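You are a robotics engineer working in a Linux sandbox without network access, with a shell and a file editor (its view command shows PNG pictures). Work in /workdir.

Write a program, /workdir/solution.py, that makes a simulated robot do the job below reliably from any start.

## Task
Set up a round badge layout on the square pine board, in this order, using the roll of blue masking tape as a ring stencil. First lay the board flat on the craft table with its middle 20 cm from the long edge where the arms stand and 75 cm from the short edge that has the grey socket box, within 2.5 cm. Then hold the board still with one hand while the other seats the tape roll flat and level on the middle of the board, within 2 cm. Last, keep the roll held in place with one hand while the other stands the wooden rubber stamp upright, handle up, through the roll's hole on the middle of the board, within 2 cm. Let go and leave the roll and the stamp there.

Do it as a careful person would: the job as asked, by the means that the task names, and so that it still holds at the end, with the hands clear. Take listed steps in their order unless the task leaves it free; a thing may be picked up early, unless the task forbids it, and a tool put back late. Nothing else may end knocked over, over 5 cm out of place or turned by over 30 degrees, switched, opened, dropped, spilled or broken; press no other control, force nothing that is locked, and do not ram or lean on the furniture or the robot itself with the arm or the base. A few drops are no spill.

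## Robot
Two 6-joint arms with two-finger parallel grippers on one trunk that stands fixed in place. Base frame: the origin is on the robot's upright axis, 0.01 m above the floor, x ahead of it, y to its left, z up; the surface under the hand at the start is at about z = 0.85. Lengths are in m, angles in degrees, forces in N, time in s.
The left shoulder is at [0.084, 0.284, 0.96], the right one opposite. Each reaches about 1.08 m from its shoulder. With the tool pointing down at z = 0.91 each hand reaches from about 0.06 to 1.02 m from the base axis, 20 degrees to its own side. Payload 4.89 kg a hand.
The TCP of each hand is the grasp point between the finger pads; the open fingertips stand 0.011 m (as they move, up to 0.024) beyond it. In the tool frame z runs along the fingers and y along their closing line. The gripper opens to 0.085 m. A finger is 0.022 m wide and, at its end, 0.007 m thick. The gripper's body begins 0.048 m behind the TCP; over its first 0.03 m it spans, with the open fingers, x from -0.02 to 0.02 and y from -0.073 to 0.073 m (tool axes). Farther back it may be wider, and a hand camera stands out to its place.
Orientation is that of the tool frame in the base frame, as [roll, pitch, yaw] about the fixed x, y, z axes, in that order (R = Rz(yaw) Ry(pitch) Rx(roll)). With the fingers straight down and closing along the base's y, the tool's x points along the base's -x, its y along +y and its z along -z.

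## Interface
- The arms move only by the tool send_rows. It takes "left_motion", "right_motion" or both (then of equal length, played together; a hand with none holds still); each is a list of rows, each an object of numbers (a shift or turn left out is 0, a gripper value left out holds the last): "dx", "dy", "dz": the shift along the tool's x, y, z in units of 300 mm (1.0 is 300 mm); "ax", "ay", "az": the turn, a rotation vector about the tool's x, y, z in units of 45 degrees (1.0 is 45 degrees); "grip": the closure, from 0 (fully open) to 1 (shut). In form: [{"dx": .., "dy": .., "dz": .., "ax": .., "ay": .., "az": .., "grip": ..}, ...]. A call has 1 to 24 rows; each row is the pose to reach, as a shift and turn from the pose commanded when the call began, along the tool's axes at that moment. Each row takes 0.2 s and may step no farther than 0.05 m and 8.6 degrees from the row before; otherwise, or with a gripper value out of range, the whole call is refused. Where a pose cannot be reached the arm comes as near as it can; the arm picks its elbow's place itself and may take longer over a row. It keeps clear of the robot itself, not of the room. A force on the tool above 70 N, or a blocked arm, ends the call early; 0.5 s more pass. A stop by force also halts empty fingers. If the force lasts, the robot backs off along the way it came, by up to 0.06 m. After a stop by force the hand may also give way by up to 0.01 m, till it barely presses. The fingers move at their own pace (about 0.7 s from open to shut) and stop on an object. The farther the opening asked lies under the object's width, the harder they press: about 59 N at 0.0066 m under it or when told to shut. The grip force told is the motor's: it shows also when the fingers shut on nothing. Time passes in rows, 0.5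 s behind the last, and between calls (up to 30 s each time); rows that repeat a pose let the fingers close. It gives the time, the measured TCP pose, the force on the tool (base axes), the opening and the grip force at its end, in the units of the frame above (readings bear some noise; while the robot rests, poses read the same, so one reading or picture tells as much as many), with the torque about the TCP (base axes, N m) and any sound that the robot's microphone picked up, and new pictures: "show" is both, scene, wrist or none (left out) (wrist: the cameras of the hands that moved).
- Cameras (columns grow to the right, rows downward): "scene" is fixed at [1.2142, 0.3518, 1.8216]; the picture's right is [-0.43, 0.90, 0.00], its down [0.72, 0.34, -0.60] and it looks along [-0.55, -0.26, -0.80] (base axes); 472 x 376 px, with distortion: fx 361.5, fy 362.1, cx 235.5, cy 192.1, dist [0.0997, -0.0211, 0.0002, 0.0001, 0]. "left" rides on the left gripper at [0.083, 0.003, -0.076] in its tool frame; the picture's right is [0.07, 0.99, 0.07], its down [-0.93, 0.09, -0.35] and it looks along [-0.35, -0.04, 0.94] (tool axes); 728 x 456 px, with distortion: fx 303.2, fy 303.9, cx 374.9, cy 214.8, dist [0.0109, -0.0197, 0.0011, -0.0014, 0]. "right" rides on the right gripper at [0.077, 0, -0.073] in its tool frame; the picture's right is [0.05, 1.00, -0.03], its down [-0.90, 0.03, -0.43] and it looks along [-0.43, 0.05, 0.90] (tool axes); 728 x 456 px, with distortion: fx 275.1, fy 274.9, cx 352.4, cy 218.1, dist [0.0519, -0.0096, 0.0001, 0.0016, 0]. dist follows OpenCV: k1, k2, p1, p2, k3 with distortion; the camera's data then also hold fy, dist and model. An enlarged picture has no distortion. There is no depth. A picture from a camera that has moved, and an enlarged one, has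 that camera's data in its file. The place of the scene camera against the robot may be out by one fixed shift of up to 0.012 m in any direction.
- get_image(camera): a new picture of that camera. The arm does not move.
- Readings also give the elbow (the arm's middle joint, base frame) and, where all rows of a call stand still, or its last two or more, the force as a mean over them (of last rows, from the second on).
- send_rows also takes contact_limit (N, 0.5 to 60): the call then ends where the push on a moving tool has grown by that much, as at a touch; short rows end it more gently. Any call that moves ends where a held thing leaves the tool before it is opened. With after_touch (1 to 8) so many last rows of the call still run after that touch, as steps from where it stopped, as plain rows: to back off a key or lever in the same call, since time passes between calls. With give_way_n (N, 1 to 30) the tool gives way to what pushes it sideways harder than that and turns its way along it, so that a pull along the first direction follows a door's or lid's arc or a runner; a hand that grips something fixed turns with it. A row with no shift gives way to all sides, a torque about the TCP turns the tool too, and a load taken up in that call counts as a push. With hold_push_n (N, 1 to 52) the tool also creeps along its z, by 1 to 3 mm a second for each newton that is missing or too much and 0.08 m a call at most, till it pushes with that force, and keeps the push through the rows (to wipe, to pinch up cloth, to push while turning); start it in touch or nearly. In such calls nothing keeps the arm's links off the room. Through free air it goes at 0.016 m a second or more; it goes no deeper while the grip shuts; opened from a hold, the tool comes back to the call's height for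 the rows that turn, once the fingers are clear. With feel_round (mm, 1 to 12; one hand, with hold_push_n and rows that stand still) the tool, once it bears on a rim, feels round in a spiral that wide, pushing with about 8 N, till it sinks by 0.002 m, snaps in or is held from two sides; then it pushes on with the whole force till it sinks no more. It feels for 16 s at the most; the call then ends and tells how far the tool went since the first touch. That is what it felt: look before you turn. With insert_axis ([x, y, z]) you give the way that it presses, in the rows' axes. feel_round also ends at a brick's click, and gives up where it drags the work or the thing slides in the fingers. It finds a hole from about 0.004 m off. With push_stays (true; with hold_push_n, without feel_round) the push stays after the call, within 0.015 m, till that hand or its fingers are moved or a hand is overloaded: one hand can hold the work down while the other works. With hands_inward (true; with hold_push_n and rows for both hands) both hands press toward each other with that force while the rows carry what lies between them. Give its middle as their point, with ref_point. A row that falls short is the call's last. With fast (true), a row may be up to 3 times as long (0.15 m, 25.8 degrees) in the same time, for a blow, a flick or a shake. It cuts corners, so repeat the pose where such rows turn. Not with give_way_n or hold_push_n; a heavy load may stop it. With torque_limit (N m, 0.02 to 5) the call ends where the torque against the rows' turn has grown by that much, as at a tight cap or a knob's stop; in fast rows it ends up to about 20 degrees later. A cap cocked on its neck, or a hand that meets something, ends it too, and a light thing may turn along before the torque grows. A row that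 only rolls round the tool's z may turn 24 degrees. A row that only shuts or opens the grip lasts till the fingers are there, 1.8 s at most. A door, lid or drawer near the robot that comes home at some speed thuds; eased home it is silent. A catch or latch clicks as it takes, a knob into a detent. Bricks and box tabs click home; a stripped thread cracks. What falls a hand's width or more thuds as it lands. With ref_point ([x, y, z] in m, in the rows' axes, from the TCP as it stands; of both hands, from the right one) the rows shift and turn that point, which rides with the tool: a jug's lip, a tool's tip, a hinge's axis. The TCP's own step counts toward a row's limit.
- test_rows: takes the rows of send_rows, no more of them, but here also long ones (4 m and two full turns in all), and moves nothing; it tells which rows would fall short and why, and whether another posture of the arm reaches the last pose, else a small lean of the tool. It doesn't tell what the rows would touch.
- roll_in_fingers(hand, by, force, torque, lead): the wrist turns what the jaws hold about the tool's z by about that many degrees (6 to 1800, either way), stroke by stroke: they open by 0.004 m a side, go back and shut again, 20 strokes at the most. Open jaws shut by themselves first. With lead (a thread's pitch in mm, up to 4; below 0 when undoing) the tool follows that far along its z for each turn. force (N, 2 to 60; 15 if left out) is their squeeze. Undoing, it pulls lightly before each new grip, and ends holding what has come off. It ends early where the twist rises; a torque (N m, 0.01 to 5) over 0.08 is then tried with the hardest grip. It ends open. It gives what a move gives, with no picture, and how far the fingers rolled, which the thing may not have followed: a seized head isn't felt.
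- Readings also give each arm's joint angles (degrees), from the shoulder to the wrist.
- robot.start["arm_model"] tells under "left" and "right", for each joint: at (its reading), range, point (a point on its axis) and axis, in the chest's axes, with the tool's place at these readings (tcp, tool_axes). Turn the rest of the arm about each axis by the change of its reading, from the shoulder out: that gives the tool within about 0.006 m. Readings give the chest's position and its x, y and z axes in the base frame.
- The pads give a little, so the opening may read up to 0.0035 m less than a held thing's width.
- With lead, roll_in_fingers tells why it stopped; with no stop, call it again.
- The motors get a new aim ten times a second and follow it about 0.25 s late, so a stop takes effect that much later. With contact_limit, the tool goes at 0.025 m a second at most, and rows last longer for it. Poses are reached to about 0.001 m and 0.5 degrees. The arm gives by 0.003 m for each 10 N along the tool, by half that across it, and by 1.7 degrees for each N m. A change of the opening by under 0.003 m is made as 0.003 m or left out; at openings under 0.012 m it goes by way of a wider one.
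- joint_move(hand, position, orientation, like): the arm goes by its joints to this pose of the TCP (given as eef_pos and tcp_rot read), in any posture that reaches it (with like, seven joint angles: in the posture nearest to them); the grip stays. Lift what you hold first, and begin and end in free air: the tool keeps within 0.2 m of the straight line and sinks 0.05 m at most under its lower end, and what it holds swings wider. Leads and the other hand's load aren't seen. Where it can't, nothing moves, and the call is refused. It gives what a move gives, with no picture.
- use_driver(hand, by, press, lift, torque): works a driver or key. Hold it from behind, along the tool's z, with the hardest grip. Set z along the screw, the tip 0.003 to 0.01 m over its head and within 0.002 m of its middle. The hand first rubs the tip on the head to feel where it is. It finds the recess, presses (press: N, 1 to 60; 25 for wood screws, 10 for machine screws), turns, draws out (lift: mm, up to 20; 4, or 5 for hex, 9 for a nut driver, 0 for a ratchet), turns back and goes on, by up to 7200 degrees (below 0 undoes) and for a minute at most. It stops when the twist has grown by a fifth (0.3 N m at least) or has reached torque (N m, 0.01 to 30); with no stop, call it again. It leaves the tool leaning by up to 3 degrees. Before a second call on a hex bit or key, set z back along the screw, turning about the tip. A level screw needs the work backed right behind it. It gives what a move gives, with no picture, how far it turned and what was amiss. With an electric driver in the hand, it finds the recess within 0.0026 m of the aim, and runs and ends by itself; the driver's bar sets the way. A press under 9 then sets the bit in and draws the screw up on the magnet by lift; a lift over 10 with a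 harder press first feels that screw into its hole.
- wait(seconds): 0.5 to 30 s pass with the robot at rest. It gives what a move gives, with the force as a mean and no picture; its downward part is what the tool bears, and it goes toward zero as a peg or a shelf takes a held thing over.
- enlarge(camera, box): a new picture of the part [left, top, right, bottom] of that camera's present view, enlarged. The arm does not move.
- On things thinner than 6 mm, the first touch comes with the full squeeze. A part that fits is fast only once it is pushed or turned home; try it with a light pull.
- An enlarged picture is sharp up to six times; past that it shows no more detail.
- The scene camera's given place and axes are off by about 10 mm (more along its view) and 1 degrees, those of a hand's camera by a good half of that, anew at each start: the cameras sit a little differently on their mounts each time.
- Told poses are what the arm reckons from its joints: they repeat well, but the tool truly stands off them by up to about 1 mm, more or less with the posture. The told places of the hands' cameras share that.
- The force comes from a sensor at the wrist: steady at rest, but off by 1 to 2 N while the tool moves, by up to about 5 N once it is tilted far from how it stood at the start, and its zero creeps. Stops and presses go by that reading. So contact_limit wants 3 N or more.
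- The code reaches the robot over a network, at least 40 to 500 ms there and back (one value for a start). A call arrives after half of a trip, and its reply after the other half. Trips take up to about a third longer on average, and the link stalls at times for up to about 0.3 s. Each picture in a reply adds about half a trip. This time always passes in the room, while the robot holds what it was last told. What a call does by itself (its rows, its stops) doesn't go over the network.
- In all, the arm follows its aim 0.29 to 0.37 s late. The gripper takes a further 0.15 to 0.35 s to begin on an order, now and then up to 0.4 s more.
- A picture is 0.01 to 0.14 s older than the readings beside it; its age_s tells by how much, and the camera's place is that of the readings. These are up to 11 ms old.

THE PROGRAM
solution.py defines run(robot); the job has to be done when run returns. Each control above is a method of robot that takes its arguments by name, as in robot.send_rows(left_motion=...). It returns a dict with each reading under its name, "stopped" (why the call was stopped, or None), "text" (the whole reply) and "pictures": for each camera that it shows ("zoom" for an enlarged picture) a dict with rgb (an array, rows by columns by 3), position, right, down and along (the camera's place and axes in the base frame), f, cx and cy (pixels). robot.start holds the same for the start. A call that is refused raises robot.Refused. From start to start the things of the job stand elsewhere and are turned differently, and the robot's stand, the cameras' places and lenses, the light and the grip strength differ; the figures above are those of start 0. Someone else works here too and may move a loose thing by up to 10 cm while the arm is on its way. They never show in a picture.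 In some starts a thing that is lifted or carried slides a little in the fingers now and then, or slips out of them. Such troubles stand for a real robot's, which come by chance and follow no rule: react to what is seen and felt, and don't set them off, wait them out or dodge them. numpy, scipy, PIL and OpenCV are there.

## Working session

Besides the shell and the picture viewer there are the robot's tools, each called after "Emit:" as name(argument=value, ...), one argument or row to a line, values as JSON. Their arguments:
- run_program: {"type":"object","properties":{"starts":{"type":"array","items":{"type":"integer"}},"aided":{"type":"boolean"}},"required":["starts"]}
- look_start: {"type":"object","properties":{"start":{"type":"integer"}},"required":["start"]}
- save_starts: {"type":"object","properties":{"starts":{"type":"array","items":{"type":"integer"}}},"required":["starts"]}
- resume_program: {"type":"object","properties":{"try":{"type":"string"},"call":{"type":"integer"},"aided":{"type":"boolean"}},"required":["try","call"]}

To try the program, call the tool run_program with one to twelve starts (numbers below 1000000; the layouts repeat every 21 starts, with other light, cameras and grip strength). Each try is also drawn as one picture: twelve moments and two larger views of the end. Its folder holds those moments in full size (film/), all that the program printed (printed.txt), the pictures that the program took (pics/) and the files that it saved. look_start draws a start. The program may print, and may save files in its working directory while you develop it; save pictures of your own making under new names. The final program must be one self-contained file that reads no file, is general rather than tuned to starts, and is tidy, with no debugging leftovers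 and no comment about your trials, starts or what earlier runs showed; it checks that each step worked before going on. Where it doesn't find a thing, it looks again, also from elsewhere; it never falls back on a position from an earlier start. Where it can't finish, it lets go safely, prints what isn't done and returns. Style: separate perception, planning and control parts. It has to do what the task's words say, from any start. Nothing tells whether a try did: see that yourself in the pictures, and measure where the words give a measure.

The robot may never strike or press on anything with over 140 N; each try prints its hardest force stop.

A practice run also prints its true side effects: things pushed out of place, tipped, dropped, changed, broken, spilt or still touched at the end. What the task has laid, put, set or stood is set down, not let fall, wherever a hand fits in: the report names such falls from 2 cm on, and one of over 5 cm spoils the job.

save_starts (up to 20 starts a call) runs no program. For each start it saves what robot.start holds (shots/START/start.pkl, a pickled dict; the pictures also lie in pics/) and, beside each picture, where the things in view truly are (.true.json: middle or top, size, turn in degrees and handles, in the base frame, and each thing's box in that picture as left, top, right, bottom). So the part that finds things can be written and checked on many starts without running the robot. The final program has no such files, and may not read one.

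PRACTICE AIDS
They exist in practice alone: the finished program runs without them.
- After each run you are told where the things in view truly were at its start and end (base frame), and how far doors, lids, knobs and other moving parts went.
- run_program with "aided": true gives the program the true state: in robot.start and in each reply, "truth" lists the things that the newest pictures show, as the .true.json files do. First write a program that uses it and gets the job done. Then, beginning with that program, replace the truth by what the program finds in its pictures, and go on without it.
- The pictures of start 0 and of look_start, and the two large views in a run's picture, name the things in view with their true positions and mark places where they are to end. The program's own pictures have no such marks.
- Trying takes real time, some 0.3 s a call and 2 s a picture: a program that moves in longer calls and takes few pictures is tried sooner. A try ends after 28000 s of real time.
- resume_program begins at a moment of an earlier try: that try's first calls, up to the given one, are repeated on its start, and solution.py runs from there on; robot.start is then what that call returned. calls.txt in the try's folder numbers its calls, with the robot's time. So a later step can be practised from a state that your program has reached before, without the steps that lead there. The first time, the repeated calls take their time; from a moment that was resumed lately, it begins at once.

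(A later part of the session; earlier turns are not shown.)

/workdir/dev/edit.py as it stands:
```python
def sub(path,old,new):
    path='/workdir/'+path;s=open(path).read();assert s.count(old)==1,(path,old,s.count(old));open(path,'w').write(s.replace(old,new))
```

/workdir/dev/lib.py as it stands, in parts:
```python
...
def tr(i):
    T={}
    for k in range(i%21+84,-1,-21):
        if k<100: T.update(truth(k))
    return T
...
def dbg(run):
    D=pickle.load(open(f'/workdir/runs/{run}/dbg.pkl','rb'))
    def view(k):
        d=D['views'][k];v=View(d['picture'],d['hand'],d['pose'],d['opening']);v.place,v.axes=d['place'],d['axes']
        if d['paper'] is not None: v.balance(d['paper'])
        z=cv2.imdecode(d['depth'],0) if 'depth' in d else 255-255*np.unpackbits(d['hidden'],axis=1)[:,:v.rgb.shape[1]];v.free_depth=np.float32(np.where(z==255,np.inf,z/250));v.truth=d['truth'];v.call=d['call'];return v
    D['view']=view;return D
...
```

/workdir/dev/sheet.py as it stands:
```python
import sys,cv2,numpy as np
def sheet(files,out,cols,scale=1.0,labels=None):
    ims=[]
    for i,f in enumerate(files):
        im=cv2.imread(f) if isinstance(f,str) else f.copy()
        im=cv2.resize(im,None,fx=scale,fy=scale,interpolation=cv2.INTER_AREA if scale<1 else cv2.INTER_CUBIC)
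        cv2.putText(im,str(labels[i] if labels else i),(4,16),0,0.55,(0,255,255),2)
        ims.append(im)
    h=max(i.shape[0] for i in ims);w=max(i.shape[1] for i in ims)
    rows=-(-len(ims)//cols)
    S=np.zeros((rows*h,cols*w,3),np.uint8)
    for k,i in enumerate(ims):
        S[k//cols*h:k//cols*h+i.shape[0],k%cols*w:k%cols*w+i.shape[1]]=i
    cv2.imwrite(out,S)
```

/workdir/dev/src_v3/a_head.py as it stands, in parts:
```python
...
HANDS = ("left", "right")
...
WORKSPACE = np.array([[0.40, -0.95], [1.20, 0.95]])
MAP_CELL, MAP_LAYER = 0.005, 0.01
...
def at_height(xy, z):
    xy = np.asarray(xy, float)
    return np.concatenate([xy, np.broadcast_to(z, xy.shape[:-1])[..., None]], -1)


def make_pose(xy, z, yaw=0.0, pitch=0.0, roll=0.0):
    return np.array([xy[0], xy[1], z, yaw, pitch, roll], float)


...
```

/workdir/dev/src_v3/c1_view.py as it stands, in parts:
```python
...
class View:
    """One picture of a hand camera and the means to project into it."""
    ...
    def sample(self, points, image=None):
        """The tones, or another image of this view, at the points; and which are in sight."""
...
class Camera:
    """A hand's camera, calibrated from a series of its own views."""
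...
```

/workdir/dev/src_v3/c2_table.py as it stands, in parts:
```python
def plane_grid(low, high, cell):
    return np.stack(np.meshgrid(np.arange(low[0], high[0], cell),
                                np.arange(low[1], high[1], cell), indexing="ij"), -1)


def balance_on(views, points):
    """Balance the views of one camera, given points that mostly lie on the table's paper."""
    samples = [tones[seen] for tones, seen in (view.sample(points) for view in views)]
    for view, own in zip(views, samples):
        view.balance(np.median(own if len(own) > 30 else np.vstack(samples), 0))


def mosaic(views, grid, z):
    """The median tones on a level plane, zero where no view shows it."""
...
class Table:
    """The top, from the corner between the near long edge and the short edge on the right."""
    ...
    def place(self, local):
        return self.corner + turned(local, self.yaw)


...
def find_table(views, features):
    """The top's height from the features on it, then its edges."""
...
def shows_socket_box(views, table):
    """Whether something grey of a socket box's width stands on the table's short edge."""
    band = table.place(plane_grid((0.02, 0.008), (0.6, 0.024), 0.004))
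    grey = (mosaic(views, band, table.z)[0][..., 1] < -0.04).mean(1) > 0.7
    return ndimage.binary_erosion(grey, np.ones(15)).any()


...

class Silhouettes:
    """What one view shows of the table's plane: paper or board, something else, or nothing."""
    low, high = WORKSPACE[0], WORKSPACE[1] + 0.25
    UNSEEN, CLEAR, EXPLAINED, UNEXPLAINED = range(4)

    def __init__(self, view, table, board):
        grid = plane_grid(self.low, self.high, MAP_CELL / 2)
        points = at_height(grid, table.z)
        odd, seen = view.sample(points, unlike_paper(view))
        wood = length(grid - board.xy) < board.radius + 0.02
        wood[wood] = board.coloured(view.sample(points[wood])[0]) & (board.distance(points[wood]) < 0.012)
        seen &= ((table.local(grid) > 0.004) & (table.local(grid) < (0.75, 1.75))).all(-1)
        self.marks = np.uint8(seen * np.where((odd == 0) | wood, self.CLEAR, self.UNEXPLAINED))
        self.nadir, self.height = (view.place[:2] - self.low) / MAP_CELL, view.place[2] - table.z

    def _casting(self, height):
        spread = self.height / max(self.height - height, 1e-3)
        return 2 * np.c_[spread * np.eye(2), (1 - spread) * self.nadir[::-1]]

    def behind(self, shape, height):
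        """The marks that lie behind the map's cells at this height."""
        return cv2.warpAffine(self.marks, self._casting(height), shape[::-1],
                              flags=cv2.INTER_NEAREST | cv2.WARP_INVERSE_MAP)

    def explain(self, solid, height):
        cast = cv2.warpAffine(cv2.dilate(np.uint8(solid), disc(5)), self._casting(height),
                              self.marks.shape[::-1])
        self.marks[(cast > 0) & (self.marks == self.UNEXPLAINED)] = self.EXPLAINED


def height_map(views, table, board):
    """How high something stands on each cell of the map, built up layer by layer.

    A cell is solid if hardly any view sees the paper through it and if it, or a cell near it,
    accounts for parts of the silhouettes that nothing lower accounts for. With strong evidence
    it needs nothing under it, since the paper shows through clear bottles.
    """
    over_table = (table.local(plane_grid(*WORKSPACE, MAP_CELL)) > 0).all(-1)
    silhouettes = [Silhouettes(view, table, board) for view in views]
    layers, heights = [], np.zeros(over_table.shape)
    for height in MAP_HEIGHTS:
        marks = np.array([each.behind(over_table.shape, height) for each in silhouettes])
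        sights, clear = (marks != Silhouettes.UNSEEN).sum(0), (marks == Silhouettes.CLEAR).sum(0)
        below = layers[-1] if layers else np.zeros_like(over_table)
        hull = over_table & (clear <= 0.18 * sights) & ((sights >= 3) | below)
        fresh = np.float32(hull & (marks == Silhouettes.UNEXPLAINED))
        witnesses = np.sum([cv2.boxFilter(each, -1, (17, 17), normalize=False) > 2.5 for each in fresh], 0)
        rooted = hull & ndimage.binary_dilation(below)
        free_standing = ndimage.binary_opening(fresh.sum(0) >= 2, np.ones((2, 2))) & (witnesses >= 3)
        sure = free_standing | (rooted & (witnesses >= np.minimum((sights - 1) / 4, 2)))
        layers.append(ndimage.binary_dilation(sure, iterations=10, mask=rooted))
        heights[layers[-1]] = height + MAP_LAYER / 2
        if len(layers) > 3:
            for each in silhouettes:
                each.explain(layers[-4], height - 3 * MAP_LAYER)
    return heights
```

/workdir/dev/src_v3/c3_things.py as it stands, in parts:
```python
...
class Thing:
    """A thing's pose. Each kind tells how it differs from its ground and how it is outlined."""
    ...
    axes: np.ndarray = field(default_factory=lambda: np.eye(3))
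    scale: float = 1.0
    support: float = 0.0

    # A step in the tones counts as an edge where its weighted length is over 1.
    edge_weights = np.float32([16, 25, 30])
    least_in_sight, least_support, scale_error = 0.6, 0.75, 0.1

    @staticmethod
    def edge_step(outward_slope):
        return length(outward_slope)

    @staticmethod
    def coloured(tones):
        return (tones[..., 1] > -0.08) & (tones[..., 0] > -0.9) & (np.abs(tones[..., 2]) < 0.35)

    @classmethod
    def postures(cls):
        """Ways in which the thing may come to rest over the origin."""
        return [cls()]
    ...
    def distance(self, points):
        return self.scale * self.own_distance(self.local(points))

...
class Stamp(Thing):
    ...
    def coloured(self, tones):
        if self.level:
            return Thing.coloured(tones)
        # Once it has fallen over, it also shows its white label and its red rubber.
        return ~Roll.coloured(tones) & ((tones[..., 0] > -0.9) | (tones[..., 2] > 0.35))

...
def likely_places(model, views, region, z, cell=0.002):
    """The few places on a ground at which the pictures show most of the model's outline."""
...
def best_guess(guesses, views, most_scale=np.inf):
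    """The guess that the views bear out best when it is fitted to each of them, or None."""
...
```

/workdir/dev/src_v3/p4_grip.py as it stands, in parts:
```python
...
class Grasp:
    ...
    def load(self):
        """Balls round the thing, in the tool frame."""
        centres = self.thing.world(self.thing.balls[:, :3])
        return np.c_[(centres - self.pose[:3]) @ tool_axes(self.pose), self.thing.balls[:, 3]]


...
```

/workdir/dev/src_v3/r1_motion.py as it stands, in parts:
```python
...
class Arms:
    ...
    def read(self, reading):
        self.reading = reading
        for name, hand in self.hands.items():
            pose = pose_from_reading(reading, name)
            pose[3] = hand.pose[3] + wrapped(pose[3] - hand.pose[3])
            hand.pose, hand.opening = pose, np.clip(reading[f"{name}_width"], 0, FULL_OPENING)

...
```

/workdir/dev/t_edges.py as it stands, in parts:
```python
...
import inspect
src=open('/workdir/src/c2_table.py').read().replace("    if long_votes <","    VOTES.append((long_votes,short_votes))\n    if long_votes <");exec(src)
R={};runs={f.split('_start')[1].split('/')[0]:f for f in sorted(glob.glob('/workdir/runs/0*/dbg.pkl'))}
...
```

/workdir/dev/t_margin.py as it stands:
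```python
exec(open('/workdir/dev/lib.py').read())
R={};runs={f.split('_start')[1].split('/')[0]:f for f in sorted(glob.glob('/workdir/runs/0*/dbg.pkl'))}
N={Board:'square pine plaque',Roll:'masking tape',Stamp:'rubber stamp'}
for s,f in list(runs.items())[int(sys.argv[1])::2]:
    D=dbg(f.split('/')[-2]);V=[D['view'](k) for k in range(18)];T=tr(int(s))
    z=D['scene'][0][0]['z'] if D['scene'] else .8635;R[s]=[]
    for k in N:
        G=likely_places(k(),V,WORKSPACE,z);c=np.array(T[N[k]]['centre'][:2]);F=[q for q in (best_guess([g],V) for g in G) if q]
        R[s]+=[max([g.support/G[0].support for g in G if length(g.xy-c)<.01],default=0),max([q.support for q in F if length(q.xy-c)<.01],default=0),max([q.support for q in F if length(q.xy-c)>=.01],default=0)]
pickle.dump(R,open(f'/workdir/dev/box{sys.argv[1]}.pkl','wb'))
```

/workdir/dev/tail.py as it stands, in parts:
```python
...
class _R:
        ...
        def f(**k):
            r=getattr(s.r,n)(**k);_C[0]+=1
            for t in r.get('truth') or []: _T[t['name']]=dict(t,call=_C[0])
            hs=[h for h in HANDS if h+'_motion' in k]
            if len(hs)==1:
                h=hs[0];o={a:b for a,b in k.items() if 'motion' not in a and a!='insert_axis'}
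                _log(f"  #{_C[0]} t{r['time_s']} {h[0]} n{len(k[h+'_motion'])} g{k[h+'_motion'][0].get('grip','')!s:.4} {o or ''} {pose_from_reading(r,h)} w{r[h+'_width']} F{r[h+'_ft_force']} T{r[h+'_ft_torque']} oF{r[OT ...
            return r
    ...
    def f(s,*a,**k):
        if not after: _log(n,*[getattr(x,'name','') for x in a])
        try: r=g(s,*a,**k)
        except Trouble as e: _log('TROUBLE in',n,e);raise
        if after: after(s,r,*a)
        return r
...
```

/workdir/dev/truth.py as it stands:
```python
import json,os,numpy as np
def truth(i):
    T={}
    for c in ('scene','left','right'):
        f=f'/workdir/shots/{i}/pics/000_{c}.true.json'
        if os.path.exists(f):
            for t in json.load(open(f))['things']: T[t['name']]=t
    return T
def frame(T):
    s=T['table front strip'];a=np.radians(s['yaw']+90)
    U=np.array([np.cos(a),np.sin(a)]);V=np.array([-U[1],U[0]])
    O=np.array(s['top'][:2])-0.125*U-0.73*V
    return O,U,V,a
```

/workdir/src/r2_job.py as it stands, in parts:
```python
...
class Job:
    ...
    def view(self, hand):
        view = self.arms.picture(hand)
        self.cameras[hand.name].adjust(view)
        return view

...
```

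Emit:
run_program(
  starts=[152,155,161,162,163,164,165,166,167,168],
  aided=true,
)

```text
start 152: the program ran to its end; ended at 392 s after 150 calls; force stops 0; side effects: none; picture: runs/025_start152/film.png
truly, at the start (base frame, m): square pine plaque middle [0.716, 0.112, 0.875], turned -118.0 degrees; table front strip top [0.745, 0.016, 0.869], turned -95.0 degrees; masking tape middle [0.71, -0.225, 0.881], turned -121.0 degrees; rubber stamp middle [0.802, -0.544, 0.908], turned -78.0 degrees
truly, at the end (base frame, m): square pine plaque middle [0.821, 0.028, 0.875], turned -122.0 degrees; table front strip top [0.745, 0.016, 0.869], turned -95.0 degrees; masking tape middle [0.82, 0.026, 0.893], turned -116.0 degrees; rubber stamp middle [0.821, 0.027, 0.92], turned -30.0 degrees
truly, parts that move: heat tool switch slides from 0 (shut) to 9 (open) mm: 0 at the start, 0 to 0 on the way, 0 at the end
Setback: stopped in row 12 (right hand): the held thing left the tool; the commanded pose is now the measured one.
Done: the board is on its mark, with the tape roll and the stamp on its middle.

start 155: the program ran to its end; ended at 358 s after 127 calls; force stops 0; side effects: none; picture: runs/025_start155/film.png
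truly, at the start (base frame, m): 
truly, at the end (base frame, m): square pine plaque middle [0.771, -0.03, 0.858], turned 107.0 degrees; table front strip top [0.697, -0.042, 0.852], turned -94.0 degrees; masking tape middle [0.769, -0.031, 0.877], turned -147.0 degrees; rubber stamp middle [0.767, -0.031, 0.903], turned -36.0 degrees; glue bottle nozzle cap middle [0.688, -0.382, 1.055], turned -16.0 degrees; big white glue bottle middle [0.688, -0.382, 0.946], turned -16.0 degrees; mug middle [0.795, 0.523, 0.901], turned -8.0 degrees
truly, parts that move: heat tool switch slides from 0 (shut) to 9 (open) mm: 0 at the start, 0 to 0 on the way, 0 at the end
Done: the board is on its mark, with the tape roll and the stamp on its middle.

start 161: the program ran to its end; ended at 272 s after 114 calls; force stops 0; side effects: none; picture: runs/025_start161/film.png
truly, at the start (base frame, m): square pine plaque middle [0.717, 0.204, 0.866], turned -141.0 degrees; table front strip top [0.747, 0.08, 0.86], turned -83.0 degrees; masking tape middle [0.736, -0.226, 0.872], turned 14.0 degrees; rubber stamp middle [0.863, -0.441, 0.899], turned -79.0 degrees; stain bottle nozzle cap middle [0.649, 0.455, 1.036], turned -80.0 degrees; brown stain squeeze bottle middle [0.645, 0.454, 0.94], turned -80.0 degrees; glue bottle nozzle cap middle [0.906, -0.137, 1.062], turned -80.0 degrees; big white glue bottle middle [0.906, -0.137, 0.954], turned -80.0 degrees; glue stick middle [0.884, -0.296, 0.908], turned 47.0 degrees
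truly, at the end (base frame, m): square pine plaque middle [0.813, 0.1, 0.866], turned -137.0 degrees; table front strip top [0.747, 0.08, 0.86], turned -83.0 degrees; masking tape middle [0.814, 0.1, 0.884], turned 17.0 degrees; rubber stamp middle [0.816, 0.096, 0.911], turned -63.0 degrees; stain bottle nozzle cap middle [0.649, 0.455, 1.036], turned -80.0 degrees; brown stain squeeze bottle middle [0.645, 0.454, 0.94], turned -80.0 degrees
truly, parts that move: heat tool switch slides from 0 (shut) to 9 (open) mm: 0 at the start, 0 to 0 on the way, 0 at the end
Done: the board is on its mark, with the tape roll and the stamp on its middle.

start 162: the program ran to its end; ended at 331 s after 135 calls; force stops 0; side effects: none; picture: runs/025_start162/film.png
truly, at the start (base frame, m): square pine plaque middle [0.639, 0.294, 0.858], turned 89.0 degrees; table front strip top [0.68, -0.011, 0.852], turned -89.0 degrees; masking tape middle [0.657, -0.409, 0.865], turned -41.0 degrees; rubber stamp middle [0.657, -0.536, 0.891], turned -91.0 degrees; ink bottle cap middle [0.653, -0.204, 0.976], turned -39.0 degrees; black ink bottle middle [0.653, -0.204, 0.916], turned -39.0 degrees; wide flat glue brush middle [0.865, 0.119, 0.858], turned -2.0 degrees
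truly, at the end (base frame, m): square pine plaque middle [0.757, 0.002, 0.858], turned 89.0 degrees; table front strip top [0.68, -0.011, 0.852], turned -89.0 degrees; masking tape middle [0.756, 0.0, 0.877], turned -42.0 degrees; rubber stamp middle [0.757, 0.001, 0.903], turned -40.0 degrees; wood stain tin middle [0.681, 0.534, 0.911], turned 162.0 degrees; ink bottle cap middle [0.653, -0.204, 0.976], turned -39.0 degrees; black ink bottle middle [0.653, -0.204, 0.916], turned -39.0 degrees; lid middle [0.89, 0.428, 0.96], turned 112.0 degrees
truly, parts that move: heat tool switch slides from 0 (shut) to 9 (open) mm: 0 at the start, 0 to 0 on the way, 0 at the end
Done: the board is on its mark, with the tape roll and the stamp on its middle.

start 163: the program ran to its end; ended at 319 s after 133 calls; force stops 0; side effects: none; picture: runs/025_start163/film.png
truly, at the start (base frame, m): square pine plaque middle [0.636, 0.289, 0.863], turned 4.0 degrees; table front strip top [0.672, 0.043, 0.857], turned -92.0 degrees; masking tape middle [0.771, -0.279, 0.87], turned 13.0 degrees; rubber stamp middle [0.612, -0.203, 0.896], turned -92.0 degrees; lid middle [0.913, 0.358, 0.963], turned 119.0 degrees
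truly, at the end (base frame, m): square pine plaque middle [0.746, 0.056, 0.863], turned 35.0 degrees; table front strip top [0.672, 0.043, 0.857], turned -92.0 degrees; masking tape middle [0.746, 0.056, 0.882], turned 15.0 degrees; rubber stamp middle [0.745, 0.054, 0.908], turned -41.0 degrees
truly, parts that move: heat tool switch slides from 0 (shut) to 9 (open) mm: 0 at the start, 0 to 0 on the way, 0 at the end
Setback: stopped in row 9 (right hand): the held thing left the tool; the commanded pose is now the measured one.
Done: the board is on its mark, with the tape roll and the stamp on its middle.

start 164: the program ran to its end; ended at 312 s after 123 calls; force stops 0; side effects: none; picture: runs/025_start164/film.png
truly, at the start (base frame, m): square pine plaque middle [0.81, 0.286, 0.872], turned -121.0 degrees; table front strip top [0.737, -0.054, 0.866], turned -93.0 degrees; masking tape middle [0.676, -0.467, 0.878], turned -86.0 degrees; rubber stamp middle [0.804, -0.52, 0.905], turned -78.0 degrees; ink bottle cap middle [0.815, -0.367, 0.99], turned -80.0 degrees; black ink bottle middle [0.815, -0.367, 0.93], turned -80.0 degrees
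truly, at the end (base frame, m): square pine plaque middle [0.807, -0.04, 0.872], turned -90.0 degrees; table front strip top [0.737, -0.054, 0.866], turned -93.0 degrees; masking tape middle [0.806, -0.04, 0.89], turned -86.0 degrees; rubber stamp middle [0.806, -0.04, 0.917], turned -40.0 degrees; ink bottle cap middle [0.815, -0.367, 0.99], turned -80.0 degrees; black ink bottle middle [0.815, -0.367, 0.93], turned -80.0 degrees
truly, parts that move: heat tool switch slides from 0 (shut) to 9 (open) mm: 0 at the start, 0 to 0 on the way, 0 at the end
Done: the board is on its mark, with the tape roll and the stamp on its middle.

start 165: the program ran to its end; ended at 122 s after 84 calls; force stops 0; side effects: none; picture: runs/025_start165/film.png
truly, at the start (base frame, m): square pine plaque middle [0.721, 0.126, 0.871], turned -100.0 degrees; table front strip top [0.695, -0.079, 0.865], turned -96.0 degrees; masking tape middle [0.673, -0.311, 0.877], turned -21.0 degrees; rubber stamp middle [0.568, -0.601, 0.904], turned -94.0 degrees; dark blue felt squeegee middle [0.868, -0.37, 0.867], turned -147.0 degrees; heat tool plug middle [0.837, -0.771, 0.937], turned 174.0 degrees; wide flat glue brush middle [0.921, 0.024, 0.871], turned 66.0 degrees
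truly, at the end (base frame, m): square pine plaque middle [0.721, 0.126, 0.871], turned -100.0 degrees; table front strip top [0.695, -0.079, 0.865], turned -96.0 degrees; masking tape middle [0.673, -0.311, 0.877], turned -21.0 degrees; rubber stamp middle [0.568, -0.601, 0.904], turned -94.0 degrees; dark blue felt squeegee middle [0.868, -0.37, 0.867], turned -147.0 degrees; round paint brush middle [0.954, -0.304, 0.872], turned -22.0 degrees; heat tool switch middle [0.989, -0.593, 0.921], slid to 0.0 (shut 0.0, open 0.009); short speckled paper offcut middle [1.012, 0.398, 0.865], its own corners [[1.058, 0.366, 0.865], [0.984, 0.427, 0.865], [0.967, 0.428, 0.865], [1.051, 0.357, 0.865]], 100% lying open; craft heat tool middle [0.966, -0.59, 0.89], turned 174.0 degrees
truly, parts that move: heat tool switch slides from 0 (shut) to 9 (open) mm: 0 at the start, 0 to 0 on the way, 0 at the end
Not done: placing the board, placing the tape roll, placing the stamp, because the table's corner, the board, the roll or the stamp was not found.

start 166: the program ran to its end; ended at 479 s after 163 calls; force stops 0; side effects: none; picture: runs/025_start166/film.png
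truly, at the start (base frame, m): square pine plaque middle [0.76, 0.29, 0.861], turned -40.0 degrees; table front strip top [0.754, 0.016, 0.855], turned -94.0 degrees; masking tape middle [0.709, -0.372, 0.867], turned -72.0 degrees; rubber stamp middle [0.714, -0.515, 0.894], turned -82.0 degrees; ink bottle cap middle [0.771, -0.173, 0.979], turned 120.0 degrees; black ink bottle middle [0.771, -0.173, 0.919], turned 120.0 degrees
truly, at the end (base frame, m): square pine plaque middle [0.832, 0.029, 0.861], turned -93.0 degrees; table front strip top [0.754, 0.016, 0.855], turned -94.0 degrees; masking tape middle [0.832, 0.03, 0.879], turned -76.0 degrees; rubber stamp middle [0.833, 0.03, 0.906], turned -40.0 degrees; ink bottle cap middle [0.771, -0.173, 0.979], turned 120.0 degrees
truly, parts that move: heat tool switch slides from 0 (shut) to 9 (open) mm: 0 at the start, 0 to 0 on the way, 0 at the end
Done: the board is on its mark, with the tape roll and the stamp on its middle.

start 167: the program ran to its end; ended at 274 s after 114 calls; force stops 0; side effects: none; picture: runs/025_start167/film.png
truly, at the start (base frame, m): square pine plaque middle [0.726, 0.434, 0.872], turned 178.0 degrees; table front strip top [0.667, 0.04, 0.866], turned -91.0 degrees; masking tape middle [0.594, -0.316, 0.878], turned -39.0 degrees; rubber stamp middle [0.751, -0.409, 0.905], turned -97.0 degrees; glue bottle nozzle cap middle [0.759, -0.191, 1.068], turned 41.0 degrees; big white glue bottle middle [0.759, -0.191, 0.96], turned 41.0 degrees; wide flat glue brush middle [0.892, 0.126, 0.872], turned 70.0 degrees
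truly, at the end (base frame, m): square pine plaque middle [0.743, 0.056, 0.872], turned -174.0 degrees; table front strip top [0.667, 0.04, 0.866], turned -91.0 degrees; masking tape middle [0.742, 0.058, 0.89], turned -38.0 degrees; rubber stamp middle [0.741, 0.057, 0.917], turned -70.0 degrees; lid middle [0.632, -0.623, 0.968], turned -178.0 degrees; tea tin middle [0.632, -0.623, 0.92], turned -178.0 degrees; glue bottle nozzle cap middle [0.759, -0.191, 1.068], turned 41.0 degrees; big white glue bottle middle [0.759, -0.191, 0.96], turned 41.0 degrees
truly, parts that move: heat tool switch slides from 0 (shut) to 9 (open) mm: 0 at the start, 0 to 0 on the way, 0 at the end
Done: the board is on its mark, with the tape roll and the stamp on its middle.

start 168: the program ran to its end; ended at 308 s after 123 calls; force stops 0; side effects: none; picture: runs/025_start168/film.png
truly, at the start (base frame, m): square pine plaque middle [0.699, 0.506, 0.856], turned -178.0 degrees; table front strip top [0.682, 0.07, 0.85], turned -85.0 degrees; masking tape middle [0.627, -0.156, 0.863], turned 164.0 degrees; rubber stamp middle [0.79, -0.174, 0.889], turned -97.0 degrees; short speckled paper offcut middle [0.905, 0.597, 0.85], its own corners [[0.956, 0.575, 0.85], [0.872, 0.62, 0.85], [0.855, 0.618, 0.85], [0.951, 0.564, 0.85]], 100% lying open
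truly, at the end (base frame, m): square pine plaque middle [0.751, 0.094, 0.856], turned -173.0 degrees; table front strip top [0.682, 0.07, 0.85], turned -85.0 degrees; masking tape middle [0.75, 0.093, 0.875], turned 165.0 degrees; rubber stamp middle [0.748, 0.092, 0.901], turned -40.0 degrees
Done: the board is on its mark, with the tape roll and the stamp on its middle.
```

```bash
cd /workdir; cat > dev/t_surv.py <<'E'
exec(open('/workdir/dev/lib.py').read())
D=dbg(sys.argv[1]);ims=[]
for s in range(3):
    V=[View(d['picture'],d['hand'],d['pose'],d['opening']) for d in D['views'][18*s:18*s+18]]
    C={n:Camera([v for v in V if v.hand==n]) for n in HANDS}
    tb=find_table(V,C['right'].features);print(tb and (tb.corner,round(tb.yaw,1),round(tb.z,4),shows_socket_box(V,tb)))
    z=tb.z if tb else .865
    print([q and round(float(q.support),2) for q in (best_guess(likely_places(k(),V,WORKSPACE,z),V) for k in (Board,Roll,Stamp))])
    if s==0:
        t,seen=mosaic(V,plane_grid(*WORKSPACE,.003),z)
        ims=[cv2.cvtColor(np.clip(128+t[...,1]*500,0,255).astype('u1'),8),cv2.resize(V[7].rgb[...,::-1],(426,267))]
cv2.imwrite('/workdir/view/a.png',np.hstack(ims))
E
python3 dev/t_surv.py 025_start165; grep -c 'CONFIRM.*True' runs/025*/log.txt | cut -d: -f2 | tr '\n' ' '; grep 'CONFIRM.*False' runs/025*/log.txt | sed -e 's/board.*err//' -e 's/.log.txt//' | cut -c10-100;  grep -h 'CONFIRM.*True' runs/025*/log.txt | awk '{print $7}' | sort | uniq -c
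```

```text
(array([ 0.4926, -0.7918]), np.float64(-6.1), np.float64(0.8645), np.True_)
[None, 1.0, 0.93]
(array([ 0.4949, -0.7921]), np.float64(-6.0), np.float64(0.8635), np.True_)
[None, 1.0, 0.96]
(array([ 0.4936, -0.7919]), np.float64(-6.1), np.float64(0.865), np.True_)
[None, 1.0, 0.92]
1 1 1 2 1 2 0 4 1 2 start152:CONFIRM v18 False share 0.91 fit 0.36  [-37.4  46.1  -0.5] 0d tilt 0 age 0
      1 0.99
     14 1.00
```

View /workdir/view/a.png

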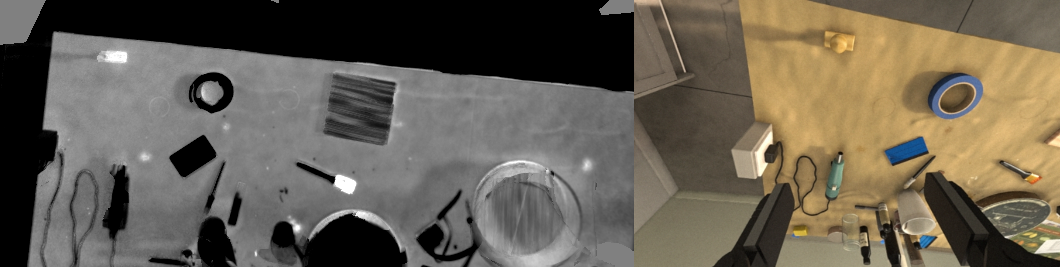

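```bash
cd /workdir; ls shots/5 shots/5/pics; cat dev/truth.py
```

```text
shots/5:
pics
start.pkl

shots/5/pics:
000_left.json
000_left.png
000_left.true.json
000_right.json
000_right.png
000_right.true.json
000_scene.json
000_scene.png
000_scene.true.json
import json,os,numpy as np
def truth(i):
    T={}
    for c in ('scene','left','right'):
        f=f'/workdir/shots/{i}/pics/000_{c}.true.json'
        if os.path.exists(f):
            for t in json.load(open(f))['things']: T[t['name']]=t
    return T
def frame(T):
    s=T['table front strip'];a=np.radians(s['yaw']+90)
    U=np.array([np.cos(a),np.sin(a)]);V=np.array([-U[1],U[0]])
    O=np.array(s['top'][:2])-0.125*U-0.73*V
    return O,U,V,a
```

Emit:
save_starts(
  starts=[1000,1001,1002,1003,1004,1005,1006,1007,1008,1009,1010,1011,1012,1013,1014,1015,1016,143,144,165],
)

```text
shots/1000: start.pkl, pics/000_scene.true.json, pics/000_right.true.json, pics/000_left.true.json
shots/1001: start.pkl, pics/000_scene.true.json, pics/000_right.true.json, pics/000_left.true.json
shots/1002: start.pkl, pics/000_scene.true.json, pics/000_right.true.json, pics/000_left.true.json
shots/1003: start.pkl, pics/000_scene.true.json, pics/000_right.true.json, pics/000_left.true.json
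shots/1004: start.pkl, pics/000_scene.true.json, pics/000_right.true.json, pics/000_left.true.json
shots/1005: start.pkl, pics/000_scene.true.json, pics/000_right.true.json, pics/000_left.true.json
shots/1006: start.pkl, pics/000_scene.true.json, pics/000_right.true.json, pics/000_left.true.json
shots/1007: start.pkl, pics/000_scene.true.json, pics/000_right.true.json, pics/000_left.true.json
shots/1008: start.pkl, pics/000_scene.true.json, pics/000_right.true.json, pics/000_left.true.json
shots/1009: start.pkl, pics/000_scene.true.json, pics/000_right.true.json, pics/000_left.true.json
shots/1010: start.pkl, pics/000_scene.true.json, pics/000_right.true.json, pics/000_left.true.json
shots/1011: start.pkl, pics/000_scene.true.json, pics/000_right.true.json, pics/000_left.true.json
shots/1012: start.pkl, pics/000_scene.true.json, pics/000_right.true.json, pics/000_left.true.json
shots/1013: start.pkl, pics/000_scene.true.json, pics/000_right.true.json, pics/000_left.true.json
shots/1014: start.pkl, 
shots/1015: start.pkl, pics/000_scene.true.json, pics/000_right.true.json, pics/000_left.true.json
shots/1016: start.pkl, pics/000_scene.true.json, pics/000_right.true.json, pics/000_left.true.json
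shots/143: start.pkl, pics/000_scene.true.json, pics/000_right.true.json, pics/000_left.true.json
shots/144: start.pkl, pics/000_scene.true.json, pics/000_right.true.json, pics/000_left.true.json
shots/165: start.pkl, pics/000_scene.true.json, pics/000_right.true.json, pics/000_left.true.json
```

```bash
cd /workdir && cat > dev/t_colour.py <<'E'
exec(open('/workdir/dev/lib.py').read())
import os
F='/workdir/dev/colour.pkl';R=pickle.load(open(F,'rb')) if os.path.exists(F) else {}
for i in sorted(int(f.split('/')[-1]) for f in glob.glob('/workdir/shots/*')):
    if i in R: continue
    d=pickle.load(open(f'/workdir/shots/{i}/start.pkl','rb'));T=tr(i);O,U,W,a=frame(T)
    if 'scene' not in d['pictures']: continue
    tb=Table(O,np.degrees(a),T['table front strip']['top'][2]);v=View(d['pictures']['scene'],'left',make_pose((5,5),5),.085)
    P=at_height(tb.place(plane_grid((.02,.02),(.3,1.4),.01)),tb.z);balance_on([v],P)
    m=lambda p:np.median(v.sample(p)[0].reshape(-1,3),0);g=at_height(plane_grid((-1,-1),(1,1),.1),0)
    px=v.sample(P,v.rgb);px=px[0][px[1]]
    R[i]=np.r_[m(T['square pine plaque']['centre']+g*.06),m(at_height(tb.place(plane_grid((-.1,.1),(-.05,1.2),.01)),tb.z)),v.paper,np.percentile(px[:,0],90)]
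pickle.dump(R,open(F,'wb'));A=np.array(list(R.values()));K=np.array(list(R));print(len(A))
for j,n in enumerate('boardL boardY boardR floorL floorY floorR paperL paperY paperR red90'.split()):
    o=A[:,j].argsort();print(n,'mean %.2f sd %.2f'%(A[:,j].mean(),A[:,j].std()),*[f'{K[k]}:{A[k,j]:.2f}' for k in [*o[:3],*o[-3:]]])
E
python3 dev/t_colour.py; ls shots/1014/pics; python3 -c "
import pickle;d=pickle.load(open('/workdir/shots/1014/start.pkl','rb'));print(list(d['pictures']),d['text'][-200:])"
```

```text
120
boardL mean 0.25 sd 0.10 28:0.06 83:0.06 37:0.07 99:0.45 29:0.47 1012:0.64
boardY mean 0.09 sd 0.06 165:-0.11 68:-0.06 61:-0.06 1012:0.21 82:0.23 87:0.26
boardR mean 0.01 sd 0.03 61:-0.12 59:-0.11 73:-0.04 1015:0.08 66:0.08 4:0.09
floorL mean -0.41 sd 0.16 33:-0.95 53:-0.78 25:-0.75 50:-0.05 31:-0.05 69:-0.05
floorY mean -0.19 sd 0.05 165:-0.35 68:-0.34 41:-0.32 1004:-0.08 1014:-0.07 1015:-0.05
floorR mean -0.09 sd 0.02 34:-0.15 99:-0.14 94:-0.14 90:-0.05 66:-0.05 5:-0.04
paperL mean 4.89 sd 0.13 93:4.49 97:4.59 64:4.63 143:5.13 6:5.16 37:5.20
paperY mean 0.28 sd 0.07 32:0.08 46:0.13 48:0.14 93:0.43 61:0.48 165:0.49
paperR mean 0.16 sd 0.06 1001:-0.05 60:0.04 98:0.05 85:0.26 19:0.29 82:0.29
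red90 mean 183.88 sd 25.03 93:117.00 97:124.00 30:132.00 61:243.00 90:243.00 49:244.00
000_left.json
000_left.png
000_right.json
000_right.png
000_scene.json
000_scene.png
['scene', 'right', 'left'] ight_joint angles: [-1.6, 15.9, 0.0, 80.2, 96.0, 90.0, -1.6]
right_elbow: [0.176, -0.416, 1.3691]
chest position: [-0.0002, 0.0, 0.9599]
chest axes: [[1.0, 0.0, 0.0], [0.0, 1.0, 0.0], [0.0, 0.0, 1.0]]
```

```bash
cd /workdir && python3 - <<'E'
import sys,re;sys.path.insert(0,'dev')
from edit import sub
sub('src/c3_things.py','''    @staticmethod
    def coloured(tones):
        return (tones[..., 1] > -0.08) & (tones[..., 0] > -0.9) & (np.abs(tones[..., 2]) < 0.35)
''','''    @staticmethod
    def coloured(tones):
        return like_wood(tones, -0.3)
''')
sub('src/c3_things.py','return Thing.coloured(tones)','return like_wood(tones, -0.1)')
sub('src/c2_table.py','''class Silhouettes:''','''def like_wood(tones, least_yellow):
    return (tones[..., 0] > -0.9) & (tones[..., 1] > least_yellow) & (np.abs(tones[..., 2]) < 0.35)


class Silhouettes:''')
sub('src/c2_table.py','def __init__(self, view, table, board):','def __init__(self, view, table, board, least_yellow):')
sub('src/c2_table.py','''        wood[wood] = board.coloured(view.sample(points[wood])[0]) & (board.distance(points[wood]) < 0.012)
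''','''        wood[wood] = board.distance(points[wood]) < 0.012
        wood[wood] = like_wood(view.sample(points[wood])[0], least_yellow)
''')
sub('src/c2_table.py','''    silhouettes = [Silhouettes(view, table, board) for view in views]
''','''    grain = mosaic(views, board.xy + plane_grid((-0.06, -0.06), (0.06, 0.06), MAP_CELL), table.z)[0]
    least_yellow = min(np.median(grain[..., 1]) - 0.12, -0.08)
    silhouettes = [Silhouettes(view, table, board, least_yellow) for view in views]
''')
E
python3 dev/t_margin.py 0 & python3 dev/t_margin.py 1; wait; python3 -c "
import pickle,numpy as np
np.set_printoptions(suppress=True,linewidth=150)
R={**pickle.load(open('/workdir/dev/box0.pkl','rb')),**pickle.load(open('/workdir/dev/box1.pkl','rb'))};A=np.array(list(R.values()))
print(len(A),'per kind: rel score, true support, false support');print(np.percentile(A,[0,5,50,95,100],axis=0).round(2),(A[:,1]-A[:,2]).min())"
dev/build.sh && python3 dev/lint.py; dev/build.sh dev
```

```text
82 per kind: rel score, true support, false support
[[1.   0.94 0.   1.   1.   0.   1.   0.84 0.  ]
 [1.   1.   0.   1.   1.   0.   1.   0.88 0.  ]
 [1.   1.   0.   1.   1.   0.   1.   0.95 0.  ]
 [1.   1.   0.9  1.   1.   0.   1.   1.   0.  ]
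 [1.   1.   0.95 1.   1.   0.   1.   1.   0.  ]] 0.050000000000000044
1832 solution.py
unused local eye outline
unused run
1897 solution.py
```

Emit:
run_program(
  starts=[165,68,61,1012,1015,1014,93,49,90,32],
  aided=true,
)

```text
start 165: the program ran to its end; ended at 255 s after 113 calls; force stops 0; side effects: none; picture: runs/027_start165/film.png
truly, at the start (base frame, m): square pine plaque middle [0.721, 0.126, 0.871], turned -100.0 degrees; table front strip top [0.695, -0.079, 0.865], turned -96.0 degrees; masking tape middle [0.673, -0.311, 0.877], turned -21.0 degrees; rubber stamp middle [0.568, -0.601, 0.904], turned -94.0 degrees; dark blue felt squeegee middle [0.868, -0.37, 0.867], turned -147.0 degrees; heat tool plug middle [0.837, -0.771, 0.937], turned 174.0 degrees; wide flat glue brush middle [0.921, 0.024, 0.871], turned 66.0 degrees
truly, at the end (base frame, m): square pine plaque middle [0.761, -0.072, 0.871], turned -73.0 degrees; table front strip top [0.695, -0.079, 0.865], turned -96.0 degrees; masking tape middle [0.761, -0.071, 0.889], turned -17.0 degrees; rubber stamp middle [0.758, -0.073, 0.916], turned -41.0 degrees
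truly, parts that move: heat tool switch slides from 0 (shut) to 9 (open) mm: 0 at the start, 0 to 0 on the way, 0 at the end
Done: the board is on its mark, with the tape roll and the stamp on its middle.

start 68: the program ran to its end; ended at 424 s after 159 calls; force stops 0; side effects: none; picture: runs/027_start68/film.png
truly, at the start (base frame, m): square pine plaque middle [0.716, 0.112, 0.875], turned -118.0 degrees; table front strip top [0.745, 0.017, 0.869], turned -95.0 degrees; masking tape middle [0.71, -0.224, 0.881], turned -121.0 degrees; rubber stamp middle [0.802, -0.544, 0.908], turned -78.0 degrees; heat tool plug middle [0.906, -0.672, 0.941], turned 175.0 degrees; dark blue felt squeegee middle [0.972, -0.31, 0.871], turned -132.0 degrees; heat tool switch middle [1.053, -0.49, 0.925], slid to 0.0 (shut 0.0, open 0.009); craft heat tool middle [1.03, -0.488, 0.895], turned 175.0 degrees
truly, at the end (base frame, m): square pine plaque middle [0.82, 0.031, 0.875], turned -146.0 degrees; table front strip top [0.745, 0.017, 0.869], turned -95.0 degrees; masking tape middle [0.818, 0.03, 0.893], turned -121.0 degrees; rubber stamp middle [0.817, 0.029, 0.92], turned -40.0 degrees
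truly, parts that move: heat tool switch slides from 0 (shut) to 9 (open) mm: 0 at the start, 0 to 0 on the way, 0 at the end
Done: the board is on its mark, with the tape roll and the stamp on its middle.

start 61: the program ran to its end; ended at 338 s after 127 calls; force stops 0; side effects: none; picture: runs/027_start61/film.png
truly, at the start (base frame, m): 
truly, at the end (base frame, m): square pine plaque middle [0.831, 0.03, 0.861], turned 0.0 degrees; table front strip top [0.754, 0.016, 0.855], turned -94.0 degrees; masking tape middle [0.831, 0.03, 0.879], turned -73.0 degrees; rubber stamp middle [0.831, 0.029, 0.906], turned -40.0 degrees; ink bottle cap middle [0.771, -0.173, 0.979], turned 120.0 degrees
truly, parts that move: heat tool switch slides from 0 (shut) to 9 (open) mm: 0 at the start, 0 to 0 on the way, 0 at the end
Done: the board is on its mark, with the tape roll and the stamp on its middle.

start 1012: the program ran to its end; ended at 293 s after 113 calls; force stops 0; side effects: none; picture: runs/027_start1012/film.png
truly, at the start (base frame, m): square pine plaque middle [0.805, 0.446, 0.861], turned 71.0 degrees; table front strip top [0.705, 0.103, 0.855], turned -85.0 degrees; masking tape middle [0.785, -0.261, 0.867], turned -98.0 degrees; rubber stamp middle [0.676, -0.414, 0.894], turned -97.0 degrees; mug middle [0.678, -0.092, 0.906], turned -137.0 degrees; lid middle [0.613, 0.59, 0.958], turned -130.0 degrees; tea tin middle [0.613, 0.59, 0.909], turned -130.0 degrees; wood stain tin middle [0.668, 0.756, 0.914], turned -45.0 degrees
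truly, at the end (base frame, m): square pine plaque middle [0.777, 0.124, 0.861], turned 94.0 degrees; table front strip top [0.705, 0.103, 0.855], turned -85.0 degrees; masking tape middle [0.776, 0.124, 0.879], turned -97.0 degrees; rubber stamp middle [0.777, 0.125, 0.906], turned -40.0 degrees; lid middle [0.613, 0.59, 0.958], turned -130.0 degrees; tea tin middle [0.613, 0.59, 0.909], turned -130.0 degrees; wood stain tin middle [0.668, 0.756, 0.914], turned -45.0 degrees
Done: the board is on its mark, with the tape roll and the stamp on its middle.

start 1015: the program ran to its end; ended at 289 s after 119 calls; force stops 0; side effects: none; picture: runs/027_start1015/film.png
truly, at the start (base frame, m): square pine plaque middle [0.733, 0.268, 0.874], turned 89.0 degrees; table front strip top [0.725, -0.044, 0.868], turned -93.0 degrees; masking tape middle [0.802, -0.504, 0.881], turned -94.0 degrees; rubber stamp middle [0.711, -0.543, 0.907], turned -97.0 degrees; mug middle [0.677, -0.282, 0.919], turned -113.0 degrees; dark blue felt squeegee middle [0.936, -0.328, 0.871], turned -156.0 degrees
truly, at the end (base frame, m): square pine plaque middle [0.79, -0.032, 0.874], turned 84.0 degrees; table front strip top [0.725, -0.044, 0.868], turned -93.0 degrees; masking tape middle [0.787, -0.032, 0.893], turned -95.0 degrees; rubber stamp middle [0.787, -0.033, 0.919], turned -40.0 degrees; mug middle [0.677, -0.282, 0.919], turned -113.0 degrees
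truly, parts that move: heat tool switch slides from 0 (shut) to 9 (open) mm: 0 at the start, 0 to 0 on the way, 0 at the end
Done: the board is on its mark, with the tape roll and the stamp on its middle.

start 1014: the program ran to its end; ended at 315 s after 125 calls; force stops 0; side effects: none; picture: runs/027_start1014/film.png
truly, at the start (base frame, m): 
truly, at the end (base frame, m): square pine plaque middle [0.803, 0.093, 0.861], turned -83.0 degrees; table front strip top [0.736, 0.07, 0.855], turned -85.0 degrees; masking tape middle [0.804, 0.092, 0.879], turned -1.0 degrees; rubber stamp middle [0.805, 0.093, 0.906], turned -39.0 degrees; lid middle [0.859, 0.526, 0.962], turned 110.0 degrees; glue bottle nozzle cap middle [0.918, -0.502, 1.057], turned 95.0 degrees
truly, parts that move: heat tool switch slides from 0 (shut) to 9 (open) mm: 0 at the start, 0 to 0 on the way, 0 at the end
Done: the board is on its mark, with the tape roll and the stamp on its middle.

start 93: the program ran to its end; ended at 324 s after 127 calls; force stops 0; side effects: none; picture: runs/027_start93/film.png
truly, at the start (base frame, m): square pine plaque middle [0.796, 0.382, 0.87], turned -179.0 degrees; table front strip top [0.744, 0.008, 0.864], turned -88.0 degrees; masking tape middle [0.723, -0.325, 0.876], turned -35.0 degrees; rubber stamp middle [0.775, -0.45, 0.903], turned -74.0 degrees; stain bottle nozzle cap middle [0.787, -0.166, 1.04], turned 133.0 degrees; brown stain squeeze bottle middle [0.789, -0.164, 0.944], turned 133.0 degrees; dark blue felt squeegee middle [0.945, -0.223, 0.866], turned -95.0 degrees
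truly, at the end (base frame, m): square pine plaque middle [0.814, 0.03, 0.87], turned -174.0 degrees; table front strip top [0.744, 0.008, 0.864], turned -88.0 degrees; masking tape middle [0.814, 0.031, 0.888], turned -35.0 degrees; rubber stamp middle [0.814, 0.031, 0.915], turned -40.0 degrees; lid middle [0.669, 0.649, 0.972], turned 139.0 degrees; tea tin middle [0.669, 0.649, 0.921], turned 139.0 degrees; stain bottle nozzle cap middle [0.787, -0.166, 1.04], turned 133.0 degrees
truly, parts that move: heat tool switch slides from 0 (shut) to 9 (open) mm: 0 at the start, 0 to 0 on the way, 0 at the end
Done: the board is on its mark, with the tape roll and the stamp on its middle.

start 49: the program ran to its end; ended at 294 s after 122 calls; force stops 0; side effects: none; picture: runs/027_start49/film.png
truly, at the start (base frame, m): square pine plaque middle [0.733, 0.268, 0.874], turned 89.0 degrees; table front strip top [0.725, -0.044, 0.868], turned -93.0 degrees; masking tape middle [0.802, -0.504, 0.881], turned -94.0 degrees; rubber stamp middle [0.711, -0.543, 0.907], turned -97.0 degrees; mug middle [0.677, -0.282, 0.919], turned -113.0 degrees
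truly, at the end (base frame, m): square pine plaque middle [0.793, -0.028, 0.874], turned 93.0 degrees; table front strip top [0.725, -0.044, 0.868], turned -93.0 degrees; masking tape middle [0.793, -0.029, 0.893], turned -94.0 degrees; rubber stamp middle [0.792, -0.029, 0.919], turned -40.0 degrees; mug middle [0.677, -0.282, 0.919], turned -113.0 degrees
truly, parts that move: heat tool switch slides from 0 (shut) to 9 (open) mm: 0 at the start, 0 to 0 on the way, 0 at the end
Done: the board is on its mark, with the tape roll and the stamp on its middle.

start 90: the program ran to its end; ended at 324 s after 123 calls; force stops 0; side effects: none; picture: runs/027_start90/film.png
truly, at the start (base frame, m): square pine plaque middle [0.727, 0.267, 0.861], turned -86.0 degrees; table front strip top [0.736, 0.07, 0.855], turned -85.0 degrees; masking tape middle [0.842, -0.15, 0.867], turned -1.0 degrees; rubber stamp middle [0.775, -0.375, 0.894], turned -86.0 degrees
truly, at the end (base frame, m): square pine plaque middle [0.802, 0.088, 0.861], turned -87.0 degrees; table front strip top [0.736, 0.07, 0.855], turned -85.0 degrees; masking tape middle [0.803, 0.089, 0.879], turned -1.0 degrees; rubber stamp middle [0.802, 0.088, 0.906], turned -36.0 degrees; lid middle [0.859, 0.526, 0.962], turned 110.0 degrees; glue bottle nozzle cap middle [0.918, -0.502, 1.057], turned 95.0 degrees
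truly, parts that move: heat tool switch slides from 0 (shut) to 9 (open) mm: 0 at the start, 0 to 0 on the way, 0 at the end
Done: the board is on its mark, with the tape roll and the stamp on its middle.

start 32: the program ran to its end; ended at 311 s after 126 calls; force stops 0; side effects: none; picture: runs/027_start32/film.png
truly, at the start (base frame, m): square pine plaque middle [0.737, 0.461, 0.867], turned 74.0 degrees; table front strip top [0.693, 0.051, 0.861], turned -87.0 degrees; masking tape middle [0.647, -0.177, 0.873], turned -35.0 degrees; rubber stamp middle [0.659, -0.488, 0.9], turned -80.0 degrees; glue stick middle [0.675, -0.341, 0.909], turned 170.0 degrees; ink bottle cap middle [0.831, -0.187, 0.985], turned -76.0 degrees; lid middle [0.665, 0.789, 0.968], turned 115.0 degrees; black ink bottle middle [0.831, -0.187, 0.925], turned -76.0 degrees; tea tin middle [0.665, 0.789, 0.917], turned 115.0 degrees
truly, at the end (base frame, m): square pine plaque middle [0.777, 0.077, 0.867], turned 111.0 degrees; table front strip top [0.693, 0.051, 0.861], turned -87.0 degrees; masking tape middle [0.775, 0.077, 0.885], turned -35.0 degrees; rubber stamp middle [0.775, 0.078, 0.912], turned -40.0 degrees; glue stick middle [0.675, -0.341, 0.909], turned 170.0 degrees; lid middle [0.665, 0.789, 0.968], turned 115.0 degrees; ink bottle cap middle [0.831, -0.187, 0.985], turned -76.0 degrees
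truly, parts that move: heat tool switch slides from 0 (shut) to 9 (open) mm: 0 at the start, 0 to 0 on the way, 0 at the end
Setback: the board is not under the holding hand.
Done: the board is on its mark, with the tape roll and the stamp on its middle.
```

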